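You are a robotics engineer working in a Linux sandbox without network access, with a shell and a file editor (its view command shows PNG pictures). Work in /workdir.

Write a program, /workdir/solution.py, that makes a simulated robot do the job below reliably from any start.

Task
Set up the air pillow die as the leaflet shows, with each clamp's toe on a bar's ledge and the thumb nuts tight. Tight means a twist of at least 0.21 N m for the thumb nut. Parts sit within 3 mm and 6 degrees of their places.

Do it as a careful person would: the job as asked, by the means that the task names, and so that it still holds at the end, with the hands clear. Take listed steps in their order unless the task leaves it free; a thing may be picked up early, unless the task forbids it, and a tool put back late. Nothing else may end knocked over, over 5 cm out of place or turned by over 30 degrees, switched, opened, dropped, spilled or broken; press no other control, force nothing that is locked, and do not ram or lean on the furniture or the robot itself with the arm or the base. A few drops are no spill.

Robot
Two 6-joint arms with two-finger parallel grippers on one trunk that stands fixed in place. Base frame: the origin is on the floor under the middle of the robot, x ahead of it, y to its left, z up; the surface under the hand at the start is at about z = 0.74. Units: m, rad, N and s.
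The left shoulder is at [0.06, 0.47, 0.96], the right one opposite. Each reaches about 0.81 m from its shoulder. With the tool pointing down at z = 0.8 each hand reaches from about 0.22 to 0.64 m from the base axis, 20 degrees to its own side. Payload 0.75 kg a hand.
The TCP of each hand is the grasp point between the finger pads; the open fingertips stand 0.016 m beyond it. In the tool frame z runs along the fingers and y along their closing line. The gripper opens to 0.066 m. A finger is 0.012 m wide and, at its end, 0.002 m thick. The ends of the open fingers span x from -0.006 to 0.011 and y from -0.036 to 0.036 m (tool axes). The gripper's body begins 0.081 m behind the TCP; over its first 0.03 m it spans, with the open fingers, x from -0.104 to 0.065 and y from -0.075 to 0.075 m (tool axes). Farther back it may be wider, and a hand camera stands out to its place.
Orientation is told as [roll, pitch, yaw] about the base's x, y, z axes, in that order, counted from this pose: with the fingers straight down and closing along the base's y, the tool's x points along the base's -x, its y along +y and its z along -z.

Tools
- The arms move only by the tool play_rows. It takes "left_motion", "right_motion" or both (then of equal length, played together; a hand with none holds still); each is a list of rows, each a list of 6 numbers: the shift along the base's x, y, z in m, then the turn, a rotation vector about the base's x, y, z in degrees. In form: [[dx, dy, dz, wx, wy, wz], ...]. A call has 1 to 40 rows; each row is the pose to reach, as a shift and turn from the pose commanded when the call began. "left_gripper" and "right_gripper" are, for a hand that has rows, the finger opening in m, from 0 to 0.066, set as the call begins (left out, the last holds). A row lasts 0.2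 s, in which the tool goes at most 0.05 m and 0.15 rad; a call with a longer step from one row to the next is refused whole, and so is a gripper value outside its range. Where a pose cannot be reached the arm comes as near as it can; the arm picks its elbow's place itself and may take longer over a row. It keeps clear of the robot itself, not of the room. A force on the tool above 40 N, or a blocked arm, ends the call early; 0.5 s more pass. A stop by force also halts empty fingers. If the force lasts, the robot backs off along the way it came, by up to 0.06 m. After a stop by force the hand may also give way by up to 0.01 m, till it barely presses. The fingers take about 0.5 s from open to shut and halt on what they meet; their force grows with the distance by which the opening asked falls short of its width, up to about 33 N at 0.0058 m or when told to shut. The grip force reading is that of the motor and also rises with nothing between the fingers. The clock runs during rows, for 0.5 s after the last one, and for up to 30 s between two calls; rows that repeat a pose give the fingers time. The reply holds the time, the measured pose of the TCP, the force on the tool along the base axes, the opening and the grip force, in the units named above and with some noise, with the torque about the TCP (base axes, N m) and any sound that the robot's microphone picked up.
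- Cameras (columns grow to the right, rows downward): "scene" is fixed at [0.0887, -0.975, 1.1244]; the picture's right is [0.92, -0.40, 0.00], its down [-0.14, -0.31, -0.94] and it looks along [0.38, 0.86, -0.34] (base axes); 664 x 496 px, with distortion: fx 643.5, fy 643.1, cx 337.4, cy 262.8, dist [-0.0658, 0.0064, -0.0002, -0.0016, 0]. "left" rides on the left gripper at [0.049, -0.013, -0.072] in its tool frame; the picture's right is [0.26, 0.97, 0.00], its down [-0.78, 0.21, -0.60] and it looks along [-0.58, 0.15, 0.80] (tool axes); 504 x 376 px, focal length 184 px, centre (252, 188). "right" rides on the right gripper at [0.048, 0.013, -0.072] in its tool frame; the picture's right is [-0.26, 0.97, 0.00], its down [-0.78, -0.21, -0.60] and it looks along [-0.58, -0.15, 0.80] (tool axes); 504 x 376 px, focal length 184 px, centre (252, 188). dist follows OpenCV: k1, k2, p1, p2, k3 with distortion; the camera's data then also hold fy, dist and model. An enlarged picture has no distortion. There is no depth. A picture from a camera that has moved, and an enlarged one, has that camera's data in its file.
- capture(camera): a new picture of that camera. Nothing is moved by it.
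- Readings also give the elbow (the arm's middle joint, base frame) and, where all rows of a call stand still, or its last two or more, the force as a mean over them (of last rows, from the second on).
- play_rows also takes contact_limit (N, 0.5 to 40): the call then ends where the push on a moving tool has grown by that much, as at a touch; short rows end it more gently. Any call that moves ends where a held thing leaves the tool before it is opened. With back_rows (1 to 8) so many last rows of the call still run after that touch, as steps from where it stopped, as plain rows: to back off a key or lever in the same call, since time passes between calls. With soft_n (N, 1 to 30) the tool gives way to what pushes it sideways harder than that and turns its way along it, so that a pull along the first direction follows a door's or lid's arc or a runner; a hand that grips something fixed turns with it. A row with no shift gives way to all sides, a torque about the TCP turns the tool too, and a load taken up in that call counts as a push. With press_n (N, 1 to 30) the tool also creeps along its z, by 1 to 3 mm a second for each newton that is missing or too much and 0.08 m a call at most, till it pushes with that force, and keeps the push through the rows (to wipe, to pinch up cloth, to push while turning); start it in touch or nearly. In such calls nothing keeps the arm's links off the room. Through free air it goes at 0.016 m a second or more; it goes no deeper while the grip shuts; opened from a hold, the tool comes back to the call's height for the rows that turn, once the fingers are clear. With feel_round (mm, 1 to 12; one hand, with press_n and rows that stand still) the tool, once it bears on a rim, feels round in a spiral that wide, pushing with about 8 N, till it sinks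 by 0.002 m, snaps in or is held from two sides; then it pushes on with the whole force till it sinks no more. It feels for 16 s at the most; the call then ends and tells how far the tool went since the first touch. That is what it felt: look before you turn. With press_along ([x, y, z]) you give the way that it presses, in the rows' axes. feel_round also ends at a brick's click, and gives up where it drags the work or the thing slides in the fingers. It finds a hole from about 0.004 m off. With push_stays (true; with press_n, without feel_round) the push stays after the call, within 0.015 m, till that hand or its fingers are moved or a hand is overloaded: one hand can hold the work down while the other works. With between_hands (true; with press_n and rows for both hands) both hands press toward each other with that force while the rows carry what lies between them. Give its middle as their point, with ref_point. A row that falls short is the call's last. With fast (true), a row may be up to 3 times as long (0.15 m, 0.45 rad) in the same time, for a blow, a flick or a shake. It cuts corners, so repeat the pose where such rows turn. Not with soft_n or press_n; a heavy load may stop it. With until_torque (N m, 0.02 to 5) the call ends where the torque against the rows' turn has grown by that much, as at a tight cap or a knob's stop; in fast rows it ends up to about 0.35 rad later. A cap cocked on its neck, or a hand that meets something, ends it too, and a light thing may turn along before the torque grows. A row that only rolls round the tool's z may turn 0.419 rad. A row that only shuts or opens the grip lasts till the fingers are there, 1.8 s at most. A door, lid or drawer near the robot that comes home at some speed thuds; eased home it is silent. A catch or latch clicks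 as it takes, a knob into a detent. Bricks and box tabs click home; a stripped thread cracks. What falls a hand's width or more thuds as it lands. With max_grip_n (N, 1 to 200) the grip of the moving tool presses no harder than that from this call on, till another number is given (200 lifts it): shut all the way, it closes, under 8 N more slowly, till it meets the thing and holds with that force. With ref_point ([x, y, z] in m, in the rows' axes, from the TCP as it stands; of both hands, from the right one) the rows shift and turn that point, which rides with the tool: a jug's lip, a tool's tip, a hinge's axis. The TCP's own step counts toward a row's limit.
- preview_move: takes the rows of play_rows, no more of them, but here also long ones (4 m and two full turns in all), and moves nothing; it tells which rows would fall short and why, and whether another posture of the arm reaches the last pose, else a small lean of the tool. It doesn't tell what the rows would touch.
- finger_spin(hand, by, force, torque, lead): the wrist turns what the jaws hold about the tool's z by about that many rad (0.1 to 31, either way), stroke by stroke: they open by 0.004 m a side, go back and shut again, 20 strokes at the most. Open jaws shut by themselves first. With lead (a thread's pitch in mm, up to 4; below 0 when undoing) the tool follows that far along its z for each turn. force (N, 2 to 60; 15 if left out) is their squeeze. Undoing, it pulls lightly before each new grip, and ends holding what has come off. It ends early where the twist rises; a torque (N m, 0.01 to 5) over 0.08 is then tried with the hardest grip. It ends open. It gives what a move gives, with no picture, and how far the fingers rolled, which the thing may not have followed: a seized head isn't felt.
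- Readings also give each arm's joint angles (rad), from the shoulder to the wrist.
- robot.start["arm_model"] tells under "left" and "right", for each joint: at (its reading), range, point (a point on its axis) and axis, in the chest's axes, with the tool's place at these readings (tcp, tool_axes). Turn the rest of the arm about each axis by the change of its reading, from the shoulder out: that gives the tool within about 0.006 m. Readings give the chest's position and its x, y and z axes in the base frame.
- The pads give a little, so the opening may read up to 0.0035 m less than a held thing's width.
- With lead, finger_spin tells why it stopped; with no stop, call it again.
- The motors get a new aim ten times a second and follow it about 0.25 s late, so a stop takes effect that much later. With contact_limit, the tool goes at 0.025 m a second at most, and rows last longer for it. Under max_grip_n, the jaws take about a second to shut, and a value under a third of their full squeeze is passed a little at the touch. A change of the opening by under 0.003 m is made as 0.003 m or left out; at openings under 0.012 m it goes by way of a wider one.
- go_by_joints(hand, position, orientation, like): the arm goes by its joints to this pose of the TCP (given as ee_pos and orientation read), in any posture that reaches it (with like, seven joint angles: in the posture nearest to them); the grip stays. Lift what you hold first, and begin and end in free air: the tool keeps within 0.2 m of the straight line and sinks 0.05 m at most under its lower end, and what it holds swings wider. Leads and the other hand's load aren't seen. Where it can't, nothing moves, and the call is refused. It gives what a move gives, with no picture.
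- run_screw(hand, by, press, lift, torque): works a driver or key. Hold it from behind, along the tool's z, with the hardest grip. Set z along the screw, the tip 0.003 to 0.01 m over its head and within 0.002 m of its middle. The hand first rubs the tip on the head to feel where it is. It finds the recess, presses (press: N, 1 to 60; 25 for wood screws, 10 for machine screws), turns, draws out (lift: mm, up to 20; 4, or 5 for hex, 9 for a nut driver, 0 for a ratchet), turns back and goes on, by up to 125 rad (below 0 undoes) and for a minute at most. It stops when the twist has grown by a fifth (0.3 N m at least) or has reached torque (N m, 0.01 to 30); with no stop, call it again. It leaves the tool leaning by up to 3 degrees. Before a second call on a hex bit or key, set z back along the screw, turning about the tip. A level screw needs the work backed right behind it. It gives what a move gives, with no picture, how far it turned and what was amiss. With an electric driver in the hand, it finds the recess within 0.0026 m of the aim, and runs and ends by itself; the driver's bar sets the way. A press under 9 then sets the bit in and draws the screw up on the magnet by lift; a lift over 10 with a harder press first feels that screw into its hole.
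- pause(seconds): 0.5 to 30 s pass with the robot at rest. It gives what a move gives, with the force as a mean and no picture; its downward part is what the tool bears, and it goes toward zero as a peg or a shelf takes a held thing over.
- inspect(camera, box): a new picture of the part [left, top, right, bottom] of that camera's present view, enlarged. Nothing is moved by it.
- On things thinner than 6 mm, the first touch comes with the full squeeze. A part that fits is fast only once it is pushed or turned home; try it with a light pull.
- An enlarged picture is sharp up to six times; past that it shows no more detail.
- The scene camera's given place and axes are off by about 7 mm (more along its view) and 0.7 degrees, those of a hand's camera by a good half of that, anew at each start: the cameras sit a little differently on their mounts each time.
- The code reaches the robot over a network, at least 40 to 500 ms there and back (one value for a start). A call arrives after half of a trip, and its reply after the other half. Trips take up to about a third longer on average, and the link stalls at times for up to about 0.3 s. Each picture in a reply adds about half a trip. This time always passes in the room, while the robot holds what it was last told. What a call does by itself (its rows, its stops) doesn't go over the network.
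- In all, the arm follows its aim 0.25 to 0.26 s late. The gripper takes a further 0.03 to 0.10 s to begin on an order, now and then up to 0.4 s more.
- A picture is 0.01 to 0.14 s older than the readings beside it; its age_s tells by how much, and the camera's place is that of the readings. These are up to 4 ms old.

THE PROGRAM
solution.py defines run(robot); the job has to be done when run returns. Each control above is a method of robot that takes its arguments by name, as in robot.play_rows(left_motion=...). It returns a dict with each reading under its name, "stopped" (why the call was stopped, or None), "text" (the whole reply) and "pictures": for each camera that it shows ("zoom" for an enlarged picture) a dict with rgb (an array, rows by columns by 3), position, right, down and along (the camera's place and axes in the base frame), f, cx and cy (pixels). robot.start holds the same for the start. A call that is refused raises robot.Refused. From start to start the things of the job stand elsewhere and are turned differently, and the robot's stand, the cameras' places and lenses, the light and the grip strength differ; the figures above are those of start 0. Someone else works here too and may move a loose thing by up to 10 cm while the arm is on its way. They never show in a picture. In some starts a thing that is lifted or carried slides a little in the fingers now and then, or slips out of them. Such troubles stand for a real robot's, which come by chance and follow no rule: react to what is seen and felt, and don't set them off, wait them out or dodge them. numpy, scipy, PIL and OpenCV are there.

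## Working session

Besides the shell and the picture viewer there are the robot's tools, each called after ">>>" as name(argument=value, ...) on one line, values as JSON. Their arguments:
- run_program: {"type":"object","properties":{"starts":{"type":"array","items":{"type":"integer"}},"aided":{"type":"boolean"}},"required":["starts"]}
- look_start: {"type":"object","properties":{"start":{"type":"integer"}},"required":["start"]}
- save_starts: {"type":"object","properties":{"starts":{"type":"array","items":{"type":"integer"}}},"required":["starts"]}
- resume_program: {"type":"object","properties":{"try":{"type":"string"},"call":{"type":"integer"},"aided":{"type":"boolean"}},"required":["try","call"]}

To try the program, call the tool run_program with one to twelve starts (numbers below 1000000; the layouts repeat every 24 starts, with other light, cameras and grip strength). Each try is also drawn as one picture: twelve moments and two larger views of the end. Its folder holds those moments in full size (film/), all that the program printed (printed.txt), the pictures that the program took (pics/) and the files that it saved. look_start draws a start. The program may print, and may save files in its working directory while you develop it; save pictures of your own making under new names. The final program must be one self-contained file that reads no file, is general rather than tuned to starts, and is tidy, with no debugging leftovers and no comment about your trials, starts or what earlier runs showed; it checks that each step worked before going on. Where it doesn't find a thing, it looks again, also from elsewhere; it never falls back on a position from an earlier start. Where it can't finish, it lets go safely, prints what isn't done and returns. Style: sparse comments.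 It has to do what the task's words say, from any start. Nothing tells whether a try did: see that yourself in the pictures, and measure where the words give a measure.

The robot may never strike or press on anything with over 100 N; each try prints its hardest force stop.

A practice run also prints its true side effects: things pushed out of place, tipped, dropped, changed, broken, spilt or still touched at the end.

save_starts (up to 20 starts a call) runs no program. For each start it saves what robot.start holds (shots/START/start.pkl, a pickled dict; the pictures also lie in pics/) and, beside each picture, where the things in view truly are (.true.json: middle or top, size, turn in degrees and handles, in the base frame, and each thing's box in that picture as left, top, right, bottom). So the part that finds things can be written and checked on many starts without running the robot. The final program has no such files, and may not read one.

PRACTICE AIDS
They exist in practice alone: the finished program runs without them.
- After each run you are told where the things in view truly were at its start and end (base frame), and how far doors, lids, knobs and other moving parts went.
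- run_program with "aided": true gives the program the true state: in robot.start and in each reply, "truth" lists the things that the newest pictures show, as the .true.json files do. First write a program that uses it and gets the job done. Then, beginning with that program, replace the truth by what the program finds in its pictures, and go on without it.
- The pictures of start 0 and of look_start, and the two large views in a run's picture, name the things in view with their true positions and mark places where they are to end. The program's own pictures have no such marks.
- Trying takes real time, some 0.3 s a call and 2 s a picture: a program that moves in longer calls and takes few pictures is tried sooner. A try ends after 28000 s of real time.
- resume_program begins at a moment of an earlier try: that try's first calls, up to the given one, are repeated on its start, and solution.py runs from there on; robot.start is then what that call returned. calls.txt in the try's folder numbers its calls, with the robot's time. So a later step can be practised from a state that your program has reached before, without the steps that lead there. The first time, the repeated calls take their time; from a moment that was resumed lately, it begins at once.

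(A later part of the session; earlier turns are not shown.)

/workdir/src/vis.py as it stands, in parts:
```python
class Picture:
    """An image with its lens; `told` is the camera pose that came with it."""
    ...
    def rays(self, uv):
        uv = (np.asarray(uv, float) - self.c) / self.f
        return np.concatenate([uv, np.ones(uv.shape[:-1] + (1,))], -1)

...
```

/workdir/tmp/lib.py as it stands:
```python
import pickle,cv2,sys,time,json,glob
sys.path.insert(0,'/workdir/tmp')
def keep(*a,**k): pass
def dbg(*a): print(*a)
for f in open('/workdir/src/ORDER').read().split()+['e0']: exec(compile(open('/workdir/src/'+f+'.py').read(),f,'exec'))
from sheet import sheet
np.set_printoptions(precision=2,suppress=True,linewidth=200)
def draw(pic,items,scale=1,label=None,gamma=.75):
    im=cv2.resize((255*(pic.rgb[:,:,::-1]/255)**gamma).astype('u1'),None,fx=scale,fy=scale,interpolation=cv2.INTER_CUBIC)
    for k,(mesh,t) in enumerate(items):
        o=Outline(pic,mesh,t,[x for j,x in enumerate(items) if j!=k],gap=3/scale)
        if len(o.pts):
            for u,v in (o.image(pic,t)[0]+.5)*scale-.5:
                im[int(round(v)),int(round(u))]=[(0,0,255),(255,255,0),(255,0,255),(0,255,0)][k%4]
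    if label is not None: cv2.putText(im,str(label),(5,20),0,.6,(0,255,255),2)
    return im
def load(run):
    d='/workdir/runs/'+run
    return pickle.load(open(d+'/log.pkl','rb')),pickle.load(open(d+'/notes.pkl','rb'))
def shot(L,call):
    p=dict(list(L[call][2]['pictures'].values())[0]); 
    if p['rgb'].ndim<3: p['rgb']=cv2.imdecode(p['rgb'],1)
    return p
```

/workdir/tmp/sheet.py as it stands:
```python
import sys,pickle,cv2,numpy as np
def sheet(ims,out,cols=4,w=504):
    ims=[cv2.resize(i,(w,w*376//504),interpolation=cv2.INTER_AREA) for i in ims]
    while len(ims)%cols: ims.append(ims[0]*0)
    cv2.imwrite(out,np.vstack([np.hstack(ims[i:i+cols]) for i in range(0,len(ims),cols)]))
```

View /workdir/tmp/a.png

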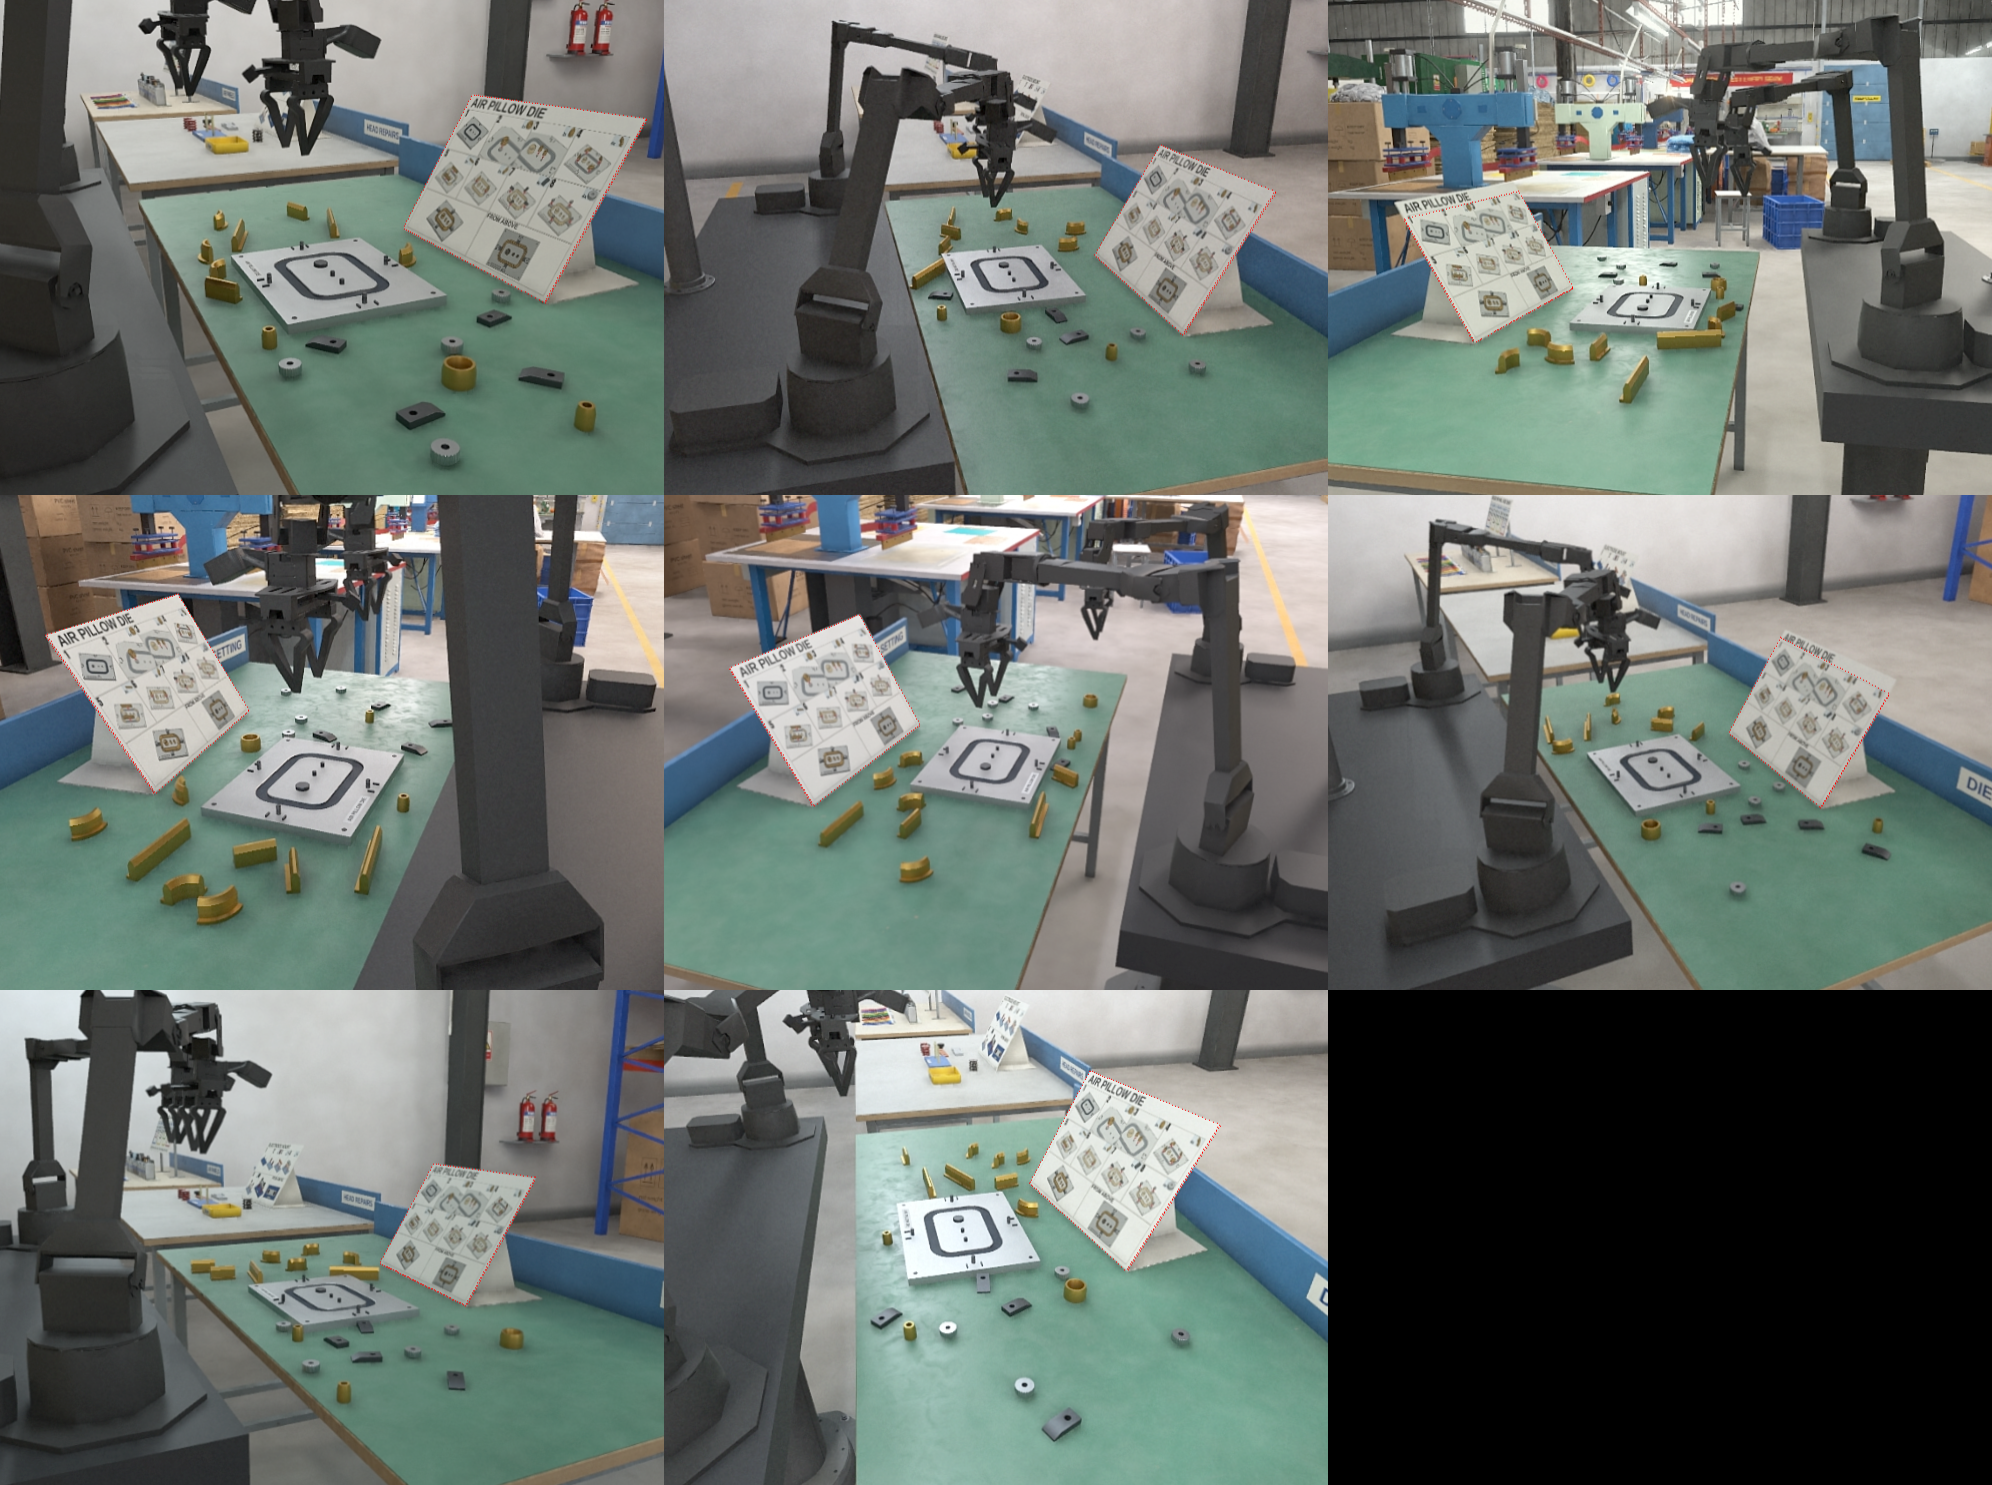

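```bash
cd /workdir; cat > tmp/t.py <<'E'
exec(open('/workdir/tmp/lib.py').read())
R=pickle.load(open('tmp/layouts.pkl','rb'))
def hit(s,uv,z):
    pic=Picture(pickle.load(open(f'shots/{s}/start.pkl','rb'))['pictures']['scene']); cam=R[s]['cam']
    d=cam[:3,:3]@pic.rays(np.array(uv)); return cam[:3,3]+d*(z-cam[2,3])/d[2]
for z in (.82,.833): print(z,hit(5,(459,435),z),hit(5,(502,160),z),hit(2,(490,393),z),hit(7,(303,420),z),hit(1,(289,460),z))
for s,uv in ((0,(140,202)),(0,(290,495)),(5,(462,180)),(5,(372,480)),(2,(432,252)),(2,(402,438)),(2,(200,480))): print(s,hit(s,uv,.74)-R[s]['C'])
E
python tmp/t.py
```

```text
0.82 [0.17 0.58 0.82] [ 0.19 -0.62  0.82] [0.18 0.57 0.82] [ 0.19 -0.58  0.82] [ 0.18 -0.58  0.82]
0.833 [0.17 0.6  0.83] [ 0.19 -0.58  0.83] [0.18 0.6  0.83] [ 0.18 -0.59  0.83] [ 0.18 -0.6   0.83]
0 [-0.22  0.67 -0.02]
0 [-0.23 -0.46 -0.02]
5 [-0.22 -0.69 -0.02]
5 [-0.24  0.57 -0.02]
2 [-0.22 -0.69 -0.02]
2 [-0.23  0.55 -0.02]
2 [-0.    0.69 -0.02]
```

```bash
cd /workdir; ls; ls src tmp runs; wc -l src/*.py; cat build.py; cat src/ORDER
```

```text
build.py
pics
runs
shots
solution.py
src
start0
tmp
runs:
002_start0
004_start0
005_start0
005_start24
006_start0
007_start0
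008_start1
008_start9
009_start9
010_start9
011_start9
012_start1
012_start17
012_start2
012_start9

src:
ORDER
arm.py
dev.py
e0.py
e1.py
e2.py
e3.py
e4.py
exp_base.py
kin.py
mesh.py
models.py
vis.py

tmp:
a.png
b.png
ba.py
c.png
d.png
err.pkl
fing.pkl
fing.py
k.py
layouts.pkl
lib.py
m0.png
m1.png
models0.py
mont.py
plate_ba.pkl
plate_ba2.pkl
plate_ba3.pkl
plate_init.pkl
plates.pkl
sheet.py
t.py
t2.py
t3.py
top.png
top.py
views.pkl
   74 src/arm.py
   56 src/dev.py
   18 src/e0.py
   19 src/e1.py
   52 src/e2.py
   35 src/e3.py
   13 src/e4.py
   42 src/exp_base.py
  116 src/kin.py
   64 src/mesh.py
   71 src/models.py
  218 src/vis.py
  778 total
import sys,re
final='--final' in sys.argv
names=[a for a in sys.argv[1:] if not a.startswith('--')]
BASE=open('/workdir/src/ORDER').read().split()
text=''.join(open(f'/workdir/src/{n}.py').read() for n in BASE+names+([] if final else ['dev']))
if final: text=''.join(l for l in text.splitlines(True) if '#DBG' not in l)
open('/workdir/solution.py','w').write(text)
compile(text,'solution.py','exec'); print(len(text.splitlines()),'lines')
kin mesh models vis arm
```

```bash
cd /workdir; cat src/kin.py src/mesh.py src/models.py
```

```text
import math

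import cv2
import numpy as np
from scipy.spatial.transform import Rotation

UP = np.array([0.0, 0.0, 1.0])
TOOL_DOWN = np.diag([-1.0, 1.0, -1.0])


def rot(v):
    v = np.asarray(v, float)
    a = math.sqrt(v @ v)
    if a < 1e-12:
        return np.eye(3)
    k = np.array([[0, -v[2], v[1]], [v[2], 0, -v[0]], [-v[1], v[0], 0]]) / a
    return np.eye(3) + math.sin(a) * k + (1 - math.cos(a)) * k @ k


def rotvec(r):
    return Rotation.from_matrix(r).as_rotvec()


def rx(a):
    c, s = math.cos(a), math.sin(a)
    return np.array([[1, 0, 0], [0, c, -s], [0, s, c]])


def ry(a):
    c, s = math.cos(a), math.sin(a)
    return np.array([[c, 0, s], [0, 1, 0], [-s, 0, c]])


def rz(a):
    c, s = math.cos(a), math.sin(a)
    return np.array([[c, -s, 0], [s, c, 0], [0, 0, 1]])


def pose(r=None, p=(0, 0, 0)):
    t = np.eye(4)
    if r is not None:
        t[:3, :3] = r
    t[:3, 3] = p
    return t


def inv(t):
    return pose(t[:3, :3].T, -t[:3, :3].T @ t[:3, 3])


def apply(t, pts):
    return np.asarray(pts) @ t[:3, :3].T + t[:3, 3]


def wrap(a):
    return (a + math.pi) % (2 * math.pi) - math.pi


class Chain:
    """Closed-form kinematics of one arm; the left arm mirrors the right one."""

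    def __init__(self, model, chest):
        pts = np.array(model["point"])
        self.side = 1.0 if model["axis"][0][2] > 0 else -1.0
        self.shoulder = pts[1] + chest
        self.upper = np.linalg.norm(pts[3] - pts[1])
        self.fore = np.linalg.norm(pts[5] - pts[3])
        self.hand = np.linalg.norm(model["tcp"] - pts[5])
        arm = pts[3] - pts[1]
        self.bend = math.atan2(math.hypot(*arm[:2]), arm[2]) - model["at"][1]
        self.limits = np.delete(np.array(model["range"]), 2, 0)
        self.sign = np.array([self.side, 1, 1, self.side, 1, self.side])

    def wrist(self, q):
        a, b = q[1] + self.bend, q[1] + q[2]
        out = self.upper * math.sin(a) + self.fore * math.sin(b)
        up = self.upper * math.cos(a) + self.fore * math.cos(b)
        return self.shoulder + rz(q[0] * self.side) @ [out, 0, up]

    def fk(self, q):
        s = q * self.sign
        r = rz(s[0]) @ ry(s[1] + s[2]) @ rz(s[3]) @ ry(s[4]) @ rz(s[5])
        return pose(r, self.wrist(q) + self.hand * r[:, 2])

    def stretch(self, t):
        return np.linalg.norm(t[:3, 3] - self.hand * t[:3, 2] - self.shoulder)

    def ik(self, t):
        w = t[:3, 3] - self.hand * t[:3, 2] - self.shoulder
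        d = np.linalg.norm(w)
        c = (d * d - self.upper ** 2 - self.fore ** 2) / (2 * self.upper * self.fore)
        e = math.acos(min(1.0, max(-1.0, c)))
        a = math.atan2(math.hypot(w[0], w[1]), w[2])
        a -= math.atan2(self.fore * math.sin(e), self.upper + self.fore * math.cos(e))
        az = math.atan2(w[1], w[0])
        m = (rz(az) @ ry(a + e)).T @ t[:3, :3]
        return self.sign * np.array([az, a - self.bend, e + self.bend, math.atan2(m[1, 2], m[0, 2]),
                                     math.acos(min(1.0, max(-1.0, m[2, 2]))), math.atan2(m[2, 1], -m[2, 0])])

    def jacobian(self, q):
        t = self.fk(q)
        cols = []
        for i in range(6):
            u = self.fk(q + 1e-5 * np.eye(6)[i])
            m = u[:3, :3] @ t[:3, :3].T
            cols.append(np.r_[u[:3, 3] - t[:3, 3], m[2, 1], m[0, 2], m[1, 0]] / 1e-5)
        return np.array(cols).T


def read_pose(reply, hand):
    a, b, c = reply[hand + "_orientation"]
    return pose(rz(c) @ ry(b) @ rx(a) @ TOOL_DOWN, reply[hand + "_ee_pos"])


def angles(r):
    return [float(a) for a in Rotation.from_matrix(r @ TOOL_DOWN).as_euler("xyz")]


class Mesh:
    """Flat faces with their edges; a smooth edge shows only where it is an outline."""

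    def __init__(self, verts, faces, sharp):
        self.verts, self.faces, self.sharp = np.asarray(verts, float), faces, sharp
        self.tris = np.array([(f[0], f[i], f[i + 1]) for f in faces for i in range(1, len(f) - 1)])
        v = self.verts
        normals = np.array([np.cross(v[list(f)], np.roll(v[list(f)], -1, 0)).sum(0) for f in faces])
        self.normals = normals / (np.linalg.norm(normals, axis=1, keepdims=True) + 1e-18)
        self.anchors = v[[f[0] for f in faces]]
        sides = {}
        for k, f in enumerate(faces):
            for a, b in zip(f, f[1:] + f[:1]):
                sides.setdefault((min(a, b), max(a, b)), []).append(k)
        self.edges = np.array(list(sides))
        self.sides = np.array([(s[0], s[-1]) for s in sides.values()])
        self.weight = np.array([sharp.get(e, 0.0) for e in sides])
        self.centre = (v.min(0) + v.max(0)) / 2
        self.radius = np.linalg.norm(v - self.centre, axis=1).max()

    def moved(self, t):
        return Mesh(apply(t, self.verts), self.faces, self.sharp)


def join(meshes):
    verts, faces, sharp, n = [], [], {}, 0
    for m in meshes:
        verts.append(m.verts)
        faces += [tuple(i + n for i in f) for f in m.faces]
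        sharp.update({(a + n, b + n): w for (a, b), w in m.sharp.items()})
        n += len(m.verts)
    return Mesh(np.vstack(verts), faces, sharp)


def sweep(profile, path, loop, solid=True):
    """Sweep (offset, height, crease weight) along (x, y, heading of the offset), anticlockwise."""
    n, m = len(profile), len(path)
    verts = [(x + r * math.cos(a), y + r * math.sin(a), z) for x, y, a in path for r, z, _ in profile]
    faces, sharp = [], {}
    for j in range(m if loop else m - 1):
        a, b = j * n, (j + 1) % m * n
        for i in range(n):
            k = (i + 1) % n
            if solid or k:
                faces.append((a + i, b + i, b + k, a + k))
            sharp[min(a, b) + i, max(a, b) + i] = profile[i][2]
    if not loop:
        faces += [tuple(range(n)), tuple((m - 1) * n + (n - i) % n for i in range(n))]
        for a in (0, (m - 1) * n):
            for i in range(n):
                sharp[a + min(i, (i + 1) % n), a + max(i, (i + 1) % n)] = 1.0
    return Mesh(np.array(verts) / 1000, faces, sharp)


def lathe(profile, x=0.0, y=0.0, n=32, solid=True):
    grow = 1 + math.pi ** 2 / (3 * n * n)
    return sweep([(r * grow, z, w) for r, z, w in profile],
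                 [(x, y, 2 * math.pi * i / n) for i in range(n)], True, solid)


def block(x0, x1, y0, y1, z0, z1):
    return sweep([(x0, z0, 1), (x1, z0, 1), (x1, z1, 1), (x0, z1, 1)], [(0, y0, 0), (0, y1, 0)], False)


RIB = [(12, 5.7, 0.4), (12, 23.8, 0.3), (8, 32, 1), (4, 32, 1), (0, 23.8, 0.3), (0, 0, 1), (18, 0, 1), (18, 5.7, 1)]


def bar_mesh(length):
    return sweep([(r - 6, z, w) for r, z, w in RIB], [(0, -length / 2, 0), (0, length / 2, 0)], False)


def tube_mesh(foot_bore, bore, outer, top, n):
    return lathe([(foot_bore, 10, 0), (foot_bore, 0, 0.5), (outer, 0, 1), (outer, 17.2, 0), (top, 26, 1),
                  (bore, 26, 1), (bore, 13, 0)], n=n)


def clamp_mesh():
    body = sweep([(-34, 0, 1), (14, 0, 1), (14, 9.9, 1), (-21.7, 9.9, 0), (-34, 4, 1)],
                 [(0, -11.9, 0), (0, 11.9, 0)], False)
    return join([body, lathe([(5, 9.95, -1), (4.7, 9.95, 1.5)], n=20, solid=False),
                 lathe([(4.7, -0.05, 1.5), (5, -0.05, -1)], n=20, solid=False)])


def peg_mesh(radius, height, x, y, n=16):
    return lathe([(radius, 0, 1), (radius, height - 1.1, 0), (radius - 1.1, height, 0), (0.01, height, -1)],
                 x, y, n, False)


def plate_mesh():
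    ring = [(sx * 30, sy * 60.1, (k + i / 8) * math.pi / 2)
            for k, (sx, sy) in enumerate(((1, 1), (-1, 1), (-1, -1), (1, -1))) for i in range(9)]
    groove = sweep([(54, 0, -1), (43.4, 0, 0), (42.65, -1.2, 1), (42.65, -6, -1), (23.15, -6, -1),
                    (23.15, -1.2, 1), (22.4, 0, 0), (12, 0, -1)], ring, True, False)
    slab = block(-125, 125, -155, 155, -16, 0)
    slab = Mesh(slab.verts, slab.faces, {e: 1.0 if slab.verts[list(e), 2].min() == 0 else 0.3 for e in slab.sharp})
    pieces = [slab, groove, peg_mesh(11.92, 7, 0, 39.95, 28), peg_mesh(3.92, 9, 0, -12.1), peg_mesh(3.92, 9, 0, -50)]
    for k, s in enumerate((102, 132, 102, 132)):
        fences = [block(s + 4.1, s + 15.9, y, y + 2.8, 0, 3.8) for y in (12.7, -15.5)]
        pieces.append(join([peg_mesh(3.9, 15.9, s, 0), *fences]).moved(pose(rz(k * math.pi / 2))))
    mesh = join(pieces)
    mesh.tris = mesh.tris[len(slab.tris):]
    return mesh


# Each part stands on its frame's origin; x points to the ledge of an electrode and the heel of a clamp.
MESH = {
    "ring": tube_mesh(12.65, 14.9, 20, 18, 32),
    "spot": tube_mesh(4.65, 4.95, 10, 8.05, 24),
    "corner": sweep([(r + 24, z, w) for r, z, w in RIB],
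                    [(-30, 0, a) for a in np.radians(np.linspace(-45, 45, 13))], False),
    "long": bar_mesh(118.4),
    "short": bar_mesh(58.4),
    "clamp": clamp_mesh(),
    "nut": lathe([(4.33, 0, 0.3), (10, 0, -1), (10, 3, -1), (13.8, 3, -1), (13.8, 13.3, -1), (13.45, 14, 1),
                  (4.33, 14, 1.5)]),
    "plate": plate_mesh(),
}

# Cross-sections of a finger in the tool frame, from the tip back: z, x from, x to, y from, y to.
FINGER = np.array([(15.7, -1.6, 8.25, 0, 1.7), (-22, -15, 15.85, 3.65, 18.4), (-33, -19, 19, 4.7, 22.5),
                   (-39, -21.5, 25.5, 5.3, 24), (-46, -24.5, 28.5, 6, 25), (-53, -26, 27, 6.7, 25.5),
                   (-58, -26, 22.5, 7, 26), (-80, -22, 22, 7, 27)]) / 1000


def finger_corners(opening, side):
    return np.array([[(x, side * (y + opening / 2), z) for x, y in ((a, c), (a, d), (b, d), (b, c))]
                     for z, a, b, c, d in FINGER])


def fingers_mesh(opening):
    faces = [(i, (i + 1) % 4, (i + 1) % 4 + 4, i + 4) for i in range(4)] + [(3, 2, 1, 0), (4, 5, 6, 7)]
    cut = {(4, 5): -1, (5, 6): -1, (6, 7): -1, (4, 7): -1}
    return join([Mesh(finger_corners(opening, s)[:2].reshape(-1, 3), [f[::s] for f in faces], cut) for s in (1, -1)])
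```

```bash
cd /workdir; cat src/vis.py src/arm.py src/dev.py src/e0.py tmp/lib.py
```

```text
class Picture:
    """An image with its lens; `told` is the camera pose that came with it."""

    def __init__(self, shot):
        rgb = np.ascontiguousarray(shot["rgb"])
        self.f, self.c = shot["f"], np.array([shot["cx"], shot["cy"]]) - 0.5
        if "dist" in shot:
            k = np.array([[self.f, 0, self.c[0]], [0, shot["fy"], self.c[1]], [0, 0, 1]])
            rgb = cv2.undistort(rgb, k, np.array(shot["dist"]), None, k * [[1, 1, 1], [1, self.f / k[1, 1], 1], [1, 1, 1]])
        self.rgb = rgb
        self.size = np.array(rgb.shape[1::-1])
        axes = np.array([shot["right"], shot["down"], shot["along"]]).T
        self.told = pose(Rotation.from_matrix(axes).as_matrix(), shot["position"])
        self.tone = cv2.GaussianBlur(rgb.astype(np.float32), (0, 0), 0.6)
        self.hidden = np.zeros(rgb.shape[:2], np.uint8)

    def project(self, pts):
        return pts[..., :2] / np.maximum(pts[..., 2:], 1e-4) * self.f + self.c

    def rays(self, uv):
        uv = (np.asarray(uv, float) - self.c) / self.f
        return np.concatenate([uv, np.ones(uv.shape[:-1] + (1,))], -1)

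    def hide_fingers(self, tool, opening):
        for side in (1, -1):
            corners = apply(tool, finger_corners(opening, side))
            corners[..., 2] = np.maximum(corners[..., 2], 0.004)
            uv = np.round(self.project(corners)).astype(np.int32)
            for a, b in zip(uv, uv[1:]):
                cv2.fillConvexPoly(self.hidden, cv2.convexHull(np.vstack([a, b])), 1)
        grow = int(2 + self.f / 200)
        self.hidden = cv2.dilate(self.hidden, np.ones((2 * grow + 1,) * 2))

    def shows(self, uv, margin=2):
        ok = ((uv >= margin) & (uv <= self.size - 1 - margin)).all(-1)
        ij = np.clip(np.round(uv), 0, self.size - 1).astype(int)
        return ok & (self.hidden[ij[..., 1], ij[..., 0]] == 0)


def sample(image, uv):
    flat = uv.reshape(-1, 2).astype(np.float32)
    pad = np.zeros((-len(flat) % 512, 2), np.float32)
    out = cv2.remap(image, np.vstack([flat, pad]).reshape(-1, 512, 2), None, cv2.INTER_LINEAR,
                    borderMode=cv2.BORDER_REPLICATE)
    return out.reshape((-1,) + image.shape[2:])[:len(flat)].reshape(uv.shape[:-1] + image.shape[2:])


def covered(pts, mesh, t, slack=0.0004):
    """Which camera-frame points lie behind the mesh at pose t."""
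    out = np.zeros(len(pts), bool)
    centre = apply(t, mesh.centre)
    dist = np.linalg.norm(pts, axis=1)
    near = np.linalg.norm(np.cross(pts, centre), axis=1) < mesh.radius * dist
    if near.any():
        a, b, c = apply(t, mesh.verts)[mesh.tris].transpose(1, 0, 2)
        rows = np.stack([np.cross(b, c), np.cross(c, a), np.cross(a, b)])
        det = (a * rows[0]).sum(1)
        front = det < -1e-13
        lam = (rows[:, front] / det[front, None]).astype(np.float32) @ pts[near].T.astype(np.float32)
        out[near] = ((lam.min(0) > -1e-5) & (lam.sum(0) > 1 + slack / dist[near])).any(0)
    return out


class Outline:
    """Points along the visible edges of a mesh, in its own frame; poses are in the camera's frame."""

    def __init__(self, pic, mesh, t, others=(), gap=6.0, clip=True):
        eye = inv(t)[:3, 3]
        front = (((eye - mesh.anchors) * mesh.normals).sum(1) > 0)[mesh.sides]
        weight = np.where(front[:, 0] != front[:, 1], np.maximum(mesh.weight, 0.8) * (mesh.weight >= 0),
                          np.maximum(mesh.weight, 0) * front[:, 0])
        ids = np.flatnonzero(weight)
        ends = apply(t, mesh.verts[mesh.edges[ids]])
        ends[..., 2] = np.maximum(ends[..., 2], 0.03)
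        uv = pic.project(ends)
        marks = np.r_[0, np.cumsum(np.minimum(np.linalg.norm(uv[:, 1] - uv[:, 0], axis=1), 1500))]
        at = np.arange(gap / 2, marks[-1], gap)
        k = np.searchsorted(marks, at) - 1
        self.edge, self.frac = ids[k], ((at - marks[k]) / (marks[k + 1] - marks[k]))[:, None]
        a, b = mesh.verts[mesh.edges[self.edge]].transpose(1, 0, 2)
        self.pts = a + (b - a) * self.frac
        self.along = (b - a) / np.linalg.norm(b - a, axis=1, keepdims=True)
        self.weight = weight[self.edge]
        cam = apply(t, self.pts)
        keep = cam[:, 2] > 0.02
        if clip:
            keep &= pic.shows(pic.project(cam))
        for other, where in [(mesh, t), *others]:
            keep[keep] = ~covered(cam[keep], other, where)
        self.keep(keep)

    def keep(self, mask):
        for name in ("edge", "frac", "pts", "along", "weight"):
            setattr(self, name, getattr(self, name)[mask])

    def image(self, pic, t):
        uv = pic.project(apply(t, self.pts))
        d = pic.project(apply(t, self.pts + 1e-4 * self.along)) - uv
        d /= np.linalg.norm(d, axis=1, keepdims=True) + 1e-12
        return uv, np.stack([-d[:, 1], d[:, 0]], 1)


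def edge_peaks(pic, uv, normal, reach, count=4):
    """Offsets and strengths (0 to 1) of the clearest image edges along each normal."""
    steps = np.arange(-math.ceil(reach) - 2, math.ceil(reach) + 3, dtype=float)
    line = uv[:, None] + steps[:, None] * normal[:, None]
    side = np.stack([normal[:, 1], -normal[:, 0]], 1)[:, None] * 1.5
    strip = [sample(pic.tone, line + k * side) for k in (-1, 0, 1)]
    mean = sum(strip) / 3
    slope = np.linalg.norm(mean[:, 2:] - mean[:, :-2], axis=2) / 2
    skew = np.linalg.norm(strip[2] - strip[0], axis=2)[:, 2:-2] / 3
    left, mid, right = slope[:, :-2], slope[:, 1:-1], slope[:, 2:]
    power = np.maximum(mid - 1.5 * skew, 0) ** 2
    power = power / (power + (2.0 + 0.028 * mean[:, 2:-2].mean(2)) ** 2) * ((mid >= left) & (mid > right)) * pic.shows(line[:, 2:-2], 0)
    offset = steps[2:-2] + 0.5 * (left - right) / np.minimum(left - 2 * mid + right, -1e-6)
    best = np.argsort(-power, axis=1)[:, :count]
    return np.take_along_axis(offset, best, 1).clip(-99, 99), np.take_along_axis(power, best, 1)


def assign(miss, offset, power, sigma):
    """Soft choice among each point's candidate edges: residual, weight and support."""
    r = miss[:, None] - offset
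    like = power * np.exp(-0.5 * (r / sigma) ** 2)
    total = like.sum(1)
    return (like * r).sum(1) / (total + 1e-9), total / (total + 0.15), like.max(1)


def nudge(t, step, pivot):
    """Shift and turn a pose along its own axes, about a point of its own."""
    r = rot(step[3:])
    return t @ pose(r, step[:3] + pivot - r @ pivot)


def apart(t, ref, pivot):
    d = inv(ref) @ t
    return np.r_[apply(d, pivot) - pivot, rotvec(d[:3, :3])]


class Fit:
    def __init__(self, t, score=0.0, count=0, info=None):
        self.t, self.score, self.count, self.info = t, score, count, info


def fit_edges(pics, mesh, t, spread, others=(), reach=(8, 4, 2), prior=None, pivot=None, gap=6.0):
    """Refine a pose in the camera's frame on pictures taken from one place."""
    pivot = mesh.centre if pivot is None else pivot
    prior = t if prior is None else prior
    stiff = np.diag(1 / np.asarray(spread, float) ** 2)
    result = Fit(t)
    for r in reach:
        sets = []
        for pic in pics:
            o = Outline(pic, mesh, t, others, gap)
            if len(o.pts):
                uv, normal = o.image(pic, t)
                sets.append((pic, o, uv, normal, *edge_peaks(pic, uv, normal, r)))
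        count = sum(len(s[1].pts) for s in sets)
        if count < 8:
            return Fit(t)
        for sigma in np.maximum(np.array([0.5, 0.5, 0.4, 0.3, 0.25]) * r, 0.7):
            info, grad, support = np.zeros((6, 6)), np.zeros(6), 0.0
            for pic, o, uv, normal, offset, power in sets:
                cam = apply(t, o.pts)
                res, w, like = assign(((pic.project(cam) - uv) * normal).sum(1), offset, power, sigma)
                z = cam[:, 2:]
                g = np.c_[normal, -(normal * cam[:, :2]).sum(1, keepdims=True) / z] * pic.f / z @ t[:3, :3]
                jac = np.c_[g, np.cross(o.pts - pivot, g)]
                w = w * o.weight / (2.5 * sigma ** 2)
                info += jac.T @ (jac * w[:, None])
                grad += jac.T @ (w * res)
                support += (like * o.weight).sum()
            t = nudge(t, -np.linalg.solve(info + stiff, grad + stiff @ apart(t, prior, pivot)), pivot)
        result = Fit(t, support / sum(s[1].weight.sum() for s in sets), count, info)
    return result


def slide_search(pic, mesh, t, reach, others=(), count=3, gap=5.0):
    """Best sideways shifts, by up to `reach` pixels, of the outline over the picture's edges."""
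    o = Outline(pic, mesh, t, others, gap, clip=False)
    uv, normal = o.image(pic, t)
    keep = ((uv > -reach) & (uv < pic.size + reach)).all(1)
    if keep.sum() < 8:
        return []
    pick = np.flatnonzero(keep)[::keep.sum() // 250 + 1]
    uv, normal, weight = np.round(uv[pick] / 2).astype(int), normal[pick], o.weight[pick]
    n = int(reach / 2) + 1
    maps, seen = (np.pad(a, [(0, 0)] * (a.ndim - 2) + [(2 * n + 1,) * 2] * 2) for a in edge_maps(pic))
    bins = np.round(np.arctan2(normal[:, 1], normal[:, 0]) / math.pi * len(maps)).astype(int) % len(maps)
    total, room = np.zeros((2, 2 * n + 1, 2 * n + 1), np.float32)
    for (u, v), b, w in zip(uv + n + 1, bins, weight):
        total += w * maps[b, v:v + 2 * n + 1, u:u + 2 * n + 1]
        room += w * seen[v:v + 2 * n + 1, u:u + 2 * n + 1]
    score = total / (room + 0.15 * weight.sum())
    peaks = np.argwhere(score >= cv2.dilate(score, np.ones((5, 5))))
    peaks = peaks[np.argsort(-score[tuple(peaks.T)])[:count]]
    centre = apply(t, o.pts[pick]).mean(0)
    out = []
    for v, u in peaks:
        ray = pic.rays(pic.project(centre) + 2 * np.array([u - n, v - n]))
        out.append((float(score[v, u]), pose(None, ray * centre[2] - centre) @ t))
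    return out


def edge_maps(pic, bins=12):
    """Half-size maps of edge strength for each direction, and of what the picture shows."""
    if not hasattr(pic, "maps"):
        gx, gy = (cv2.Sobel(np.sqrt(pic.tone + 6) * 16, cv2.CV_32F, *d, scale=0.125) for d in ((1, 0), (0, 1)))
        xx, yy, xy = (cv2.GaussianBlur((a * b).sum(2), (0, 0), 0.8) for a, b in ((gx, gx), (gy, gy), (gx, gy)))
        power = np.hypot(xx - yy, 2 * xy)
        heading = np.arctan2(2 * xy, xx - yy)
        seen = (pic.hidden == 0).astype(np.float32)
        power = seen * power / (power + 15 + 0.5 * cv2.GaussianBlur(power, (0, 0), 2.5))
        maps = [cv2.dilate(power * np.exp(4 * (np.cos(heading - 2 * math.pi * b / bins) - 1)), np.ones((2, 2)))
                for b in range(bins)]
        pic.maps = np.array([m[::2, ::2] for m in maps]), seen[::2, ::2]
    return pic.maps


def nominal_eye(side):
    axes = [[0.2565 * side, -0.7755, -0.577], [0.9665, 0.2057 * side, 0.1535 * side], [0, -0.597, 0.802]]
    return pose(Rotation.from_matrix(axes).as_matrix(), (0.0485, -0.0127 * side, -0.072))


def between(a, b, f):
    return pose(rot(f * rotvec(b[:3, :3] @ a[:3, :3].T)) @ a[:3, :3], a[:3, 3] + f * (b[:3, 3] - a[:3, 3]))


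def span(a, b):
    return np.linalg.norm(b[:3, 3] - a[:3, 3]), np.linalg.norm(rotvec(b[:3, :3] @ a[:3, :3].T))


class Arm:
    def __init__(self, robot, hand):
        self.robot, self.hand = robot, hand
        self.chain = Chain(robot.start["arm_model"][hand], np.array(robot.start["chest position"]))
        self.eye = nominal_eye(1 if hand == "left" else -1)
        self.play = np.array([[-2, 5, 2, -3, -3, -3], [2, 33, 13, 3, 3, 3]]) / 1000
        self.note(robot.start)
        self.aim = self.q.copy()

    def note(self, reply):
        self.reply = reply
        self.read = read_pose(reply, self.hand)
        self.q = self.chain.ik(self.read)
        self.opening = reply[self.hand + "_opening"]

    def sync(self, q):
        t = self.chain.fk(q)
        self.note(self.robot.go_by_joints(hand=self.hand, position=t[:3, 3].tolist(), orientation=angles(t[:3, :3]),
                                          like=np.insert(q, 2, 0).tolist()))
        self.aim = q.copy()

    def send(self, aims, grip=None, **options):
        start = self.chain.fk(self.aim)
        rows = []
        for t in map(self.chain.fk, aims):
            rows.append(np.r_[t[:3, 3] - start[:3, 3], np.degrees(rotvec(t[:3, :3] @ start[:3, :3].T))].tolist())
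        if grip is not None:
            options[self.hand + "_gripper"] = grip
        self.note(self.robot.play_rows(**{self.hand + "_motion": rows}, **options))
        self.aim = aims[-1].copy()
        if self.reply["stopped"]: dbg("STOP", self.reply["stopped"])  #DBG

    def follow(self, path, **options):
        q, way, turn, aims = self.q.copy(), np.zeros(6), self.q.copy(), []
        for goal in path:
            moves = np.abs(goal - q) > 0.0005
            sign = np.where(moves, np.sign(goal - q), way)
            turn, way, q = np.where(sign != way, q, turn), sign, np.where(moves, goal, q)
            aims.append(q - self.play.mean(0) + way * np.diff(self.play, axis=0)[0] / 2)
        before = self.q, self.aim  #DBG
        self.send(aims + [aims[-1], q - self.play.mean(0)], **options)
        keep("follow", hand=self.hand, before=before, goal=q, q=self.q, edge=aims[-1], aim=self.aim, way=way, turn=turn, n=len(path), f=self.reply[self.hand + "_force"])  #DBG
        for j in np.flatnonzero((q - turn) * way > 0.004):
            self.play[int(way[j] < 0), j] += 0.5 * (self.q[j] - q[j])

    def swing(self, goal, speed=1.0, **options):
        a, b = self.chain.fk(self.q), self.chain.fk(goal)
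        n = int(max(span(a, b)[0] / 0.022, np.abs(goal - self.q).sum() / 0.09) / speed) + 2
        start = self.q
        path = [start + (goal - start) * (i + 1) / n for i in range(n)]
        for i in range(0, n, 36):
            self.follow(path[i:i + 36], **options)

    def picture(self, box=None):
        if box is None:
            shot = self.robot.capture(camera=self.hand)["pictures"][self.hand]
        else:
            shot = self.robot.inspect(camera=self.hand, box=[int(b) for b in box])["pictures"]["zoom"]
        return Picture(shot)


import pickle as _pk, time as _time, traceback as _tb
LOG = []


class Logged:
    def __init__(self, robot):
        self._r, self.Refused = robot, robot.Refused
        self.start = robot.start
        LOG.append(('start', {}, self._slim(robot.start, True)))

    def _slim(self, r, keep=False):
        r = dict(r)
        if r.get('pictures') and not keep:
            r['pictures'] = {k: {**p, 'rgb': cv2.imencode('.png', p['rgb'], [16, 1])[1]} for k, p in r['pictures'].items()}
        return r

    def __getattr__(self, name):
        def call(**k):
            try:
                r = getattr(self._r, name)(**k)
            except self.Refused as e:
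                LOG.append((name, k, str(e)))
                raise
            LOG.append((name, k, self._slim(r)))
            return r
        return call


NOTES = []


def dbg(*a):
    print('[%d]' % (len(LOG) - 1), *[np.round(x, 2) if isinstance(x, (np.ndarray, float)) else x for x in a], flush=True)


def keep(tag, **k):
    NOTES.append(dict(tag=tag, call=len(LOG) - 1, **k))


_run = run


def run(robot):
    np.set_printoptions(precision=2, suppress=True, linewidth=200)
    t0 = _time.time()
    try:
        _run(Logged(robot))
    except Exception:
        print(_tb.format_exc())
    finally:
        print('calls', len(LOG), 'real', round(_time.time() - t0), 'cpu', round(_time.process_time()))
        if type(robot).__name__ != 'Replay':
            _pk.dump(LOG, open('log.pkl', 'wb'))
            _pk.dump(NOTES, open('notes.pkl', 'wb'))


def tool(p, yaw, tilt=0, az=0):
    return pose(rot(np.array([math.sin(az), -math.cos(az), 0]) * tilt) @ rz(yaw) @ TOOL_DOWN, p)


def find_plate(robot):
    pic = Picture(robot.start['pictures']['scene'])
    best = None
    for x in (.42, .5, .58):
        for y in (-.1, 0, .1):
            for s, t in slide_search(pic, MESH['plate'], inv(pic.told) @ pose(None, (x, y, .756)), 50, count=1):
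                f = fit_edges([pic], MESH['plate'], t, [.05] * 3 + [.03] * 3)
                if best is None or f.score > best.score: best = f
    p = (pic.told @ best.t)[:3, 3]; e = pic.told[:3, 3]
    return e + (p - e) * (.756 - e[2]) / (p - e)[2]


import pickle,cv2,sys,time,json,glob
sys.path.insert(0,'/workdir/tmp')
def keep(*a,**k): pass
def dbg(*a): print(*a)
for f in open('/workdir/src/ORDER').read().split()+['e0']: exec(compile(open('/workdir/src/'+f+'.py').read(),f,'exec'))
from sheet import sheet
np.set_printoptions(precision=2,suppress=True,linewidth=200)
def draw(pic,items,scale=1,label=None,gamma=.75):
    im=cv2.resize((255*(pic.rgb[:,:,::-1]/255)**gamma).astype('u1'),None,fx=scale,fy=scale,interpolation=cv2.INTER_CUBIC)
    for k,(mesh,t) in enumerate(items):
        o=Outline(pic,mesh,t,[x for j,x in enumerate(items) if j!=k],gap=3/scale)
        if len(o.pts):
            for u,v in (o.image(pic,t)[0]+.5)*scale-.5:
                im[int(round(v)),int(round(u))]=[(0,0,255),(255,255,0),(255,0,255),(0,255,0)][k%4]
    if label is not None: cv2.putText(im,str(label),(5,20),0,.6,(0,255,255),2)
    return im
def load(run):
    d='/workdir/runs/'+run
    return pickle.load(open(d+'/log.pkl','rb')),pickle.load(open(d+'/notes.pkl','rb'))
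def shot(L,call):
    p=dict(list(L[call][2]['pictures'].values())[0]); 
    if p['rgb'].ndim<3: p['rgb']=cv2.imdecode(p['rgb'],1)
    return p
```

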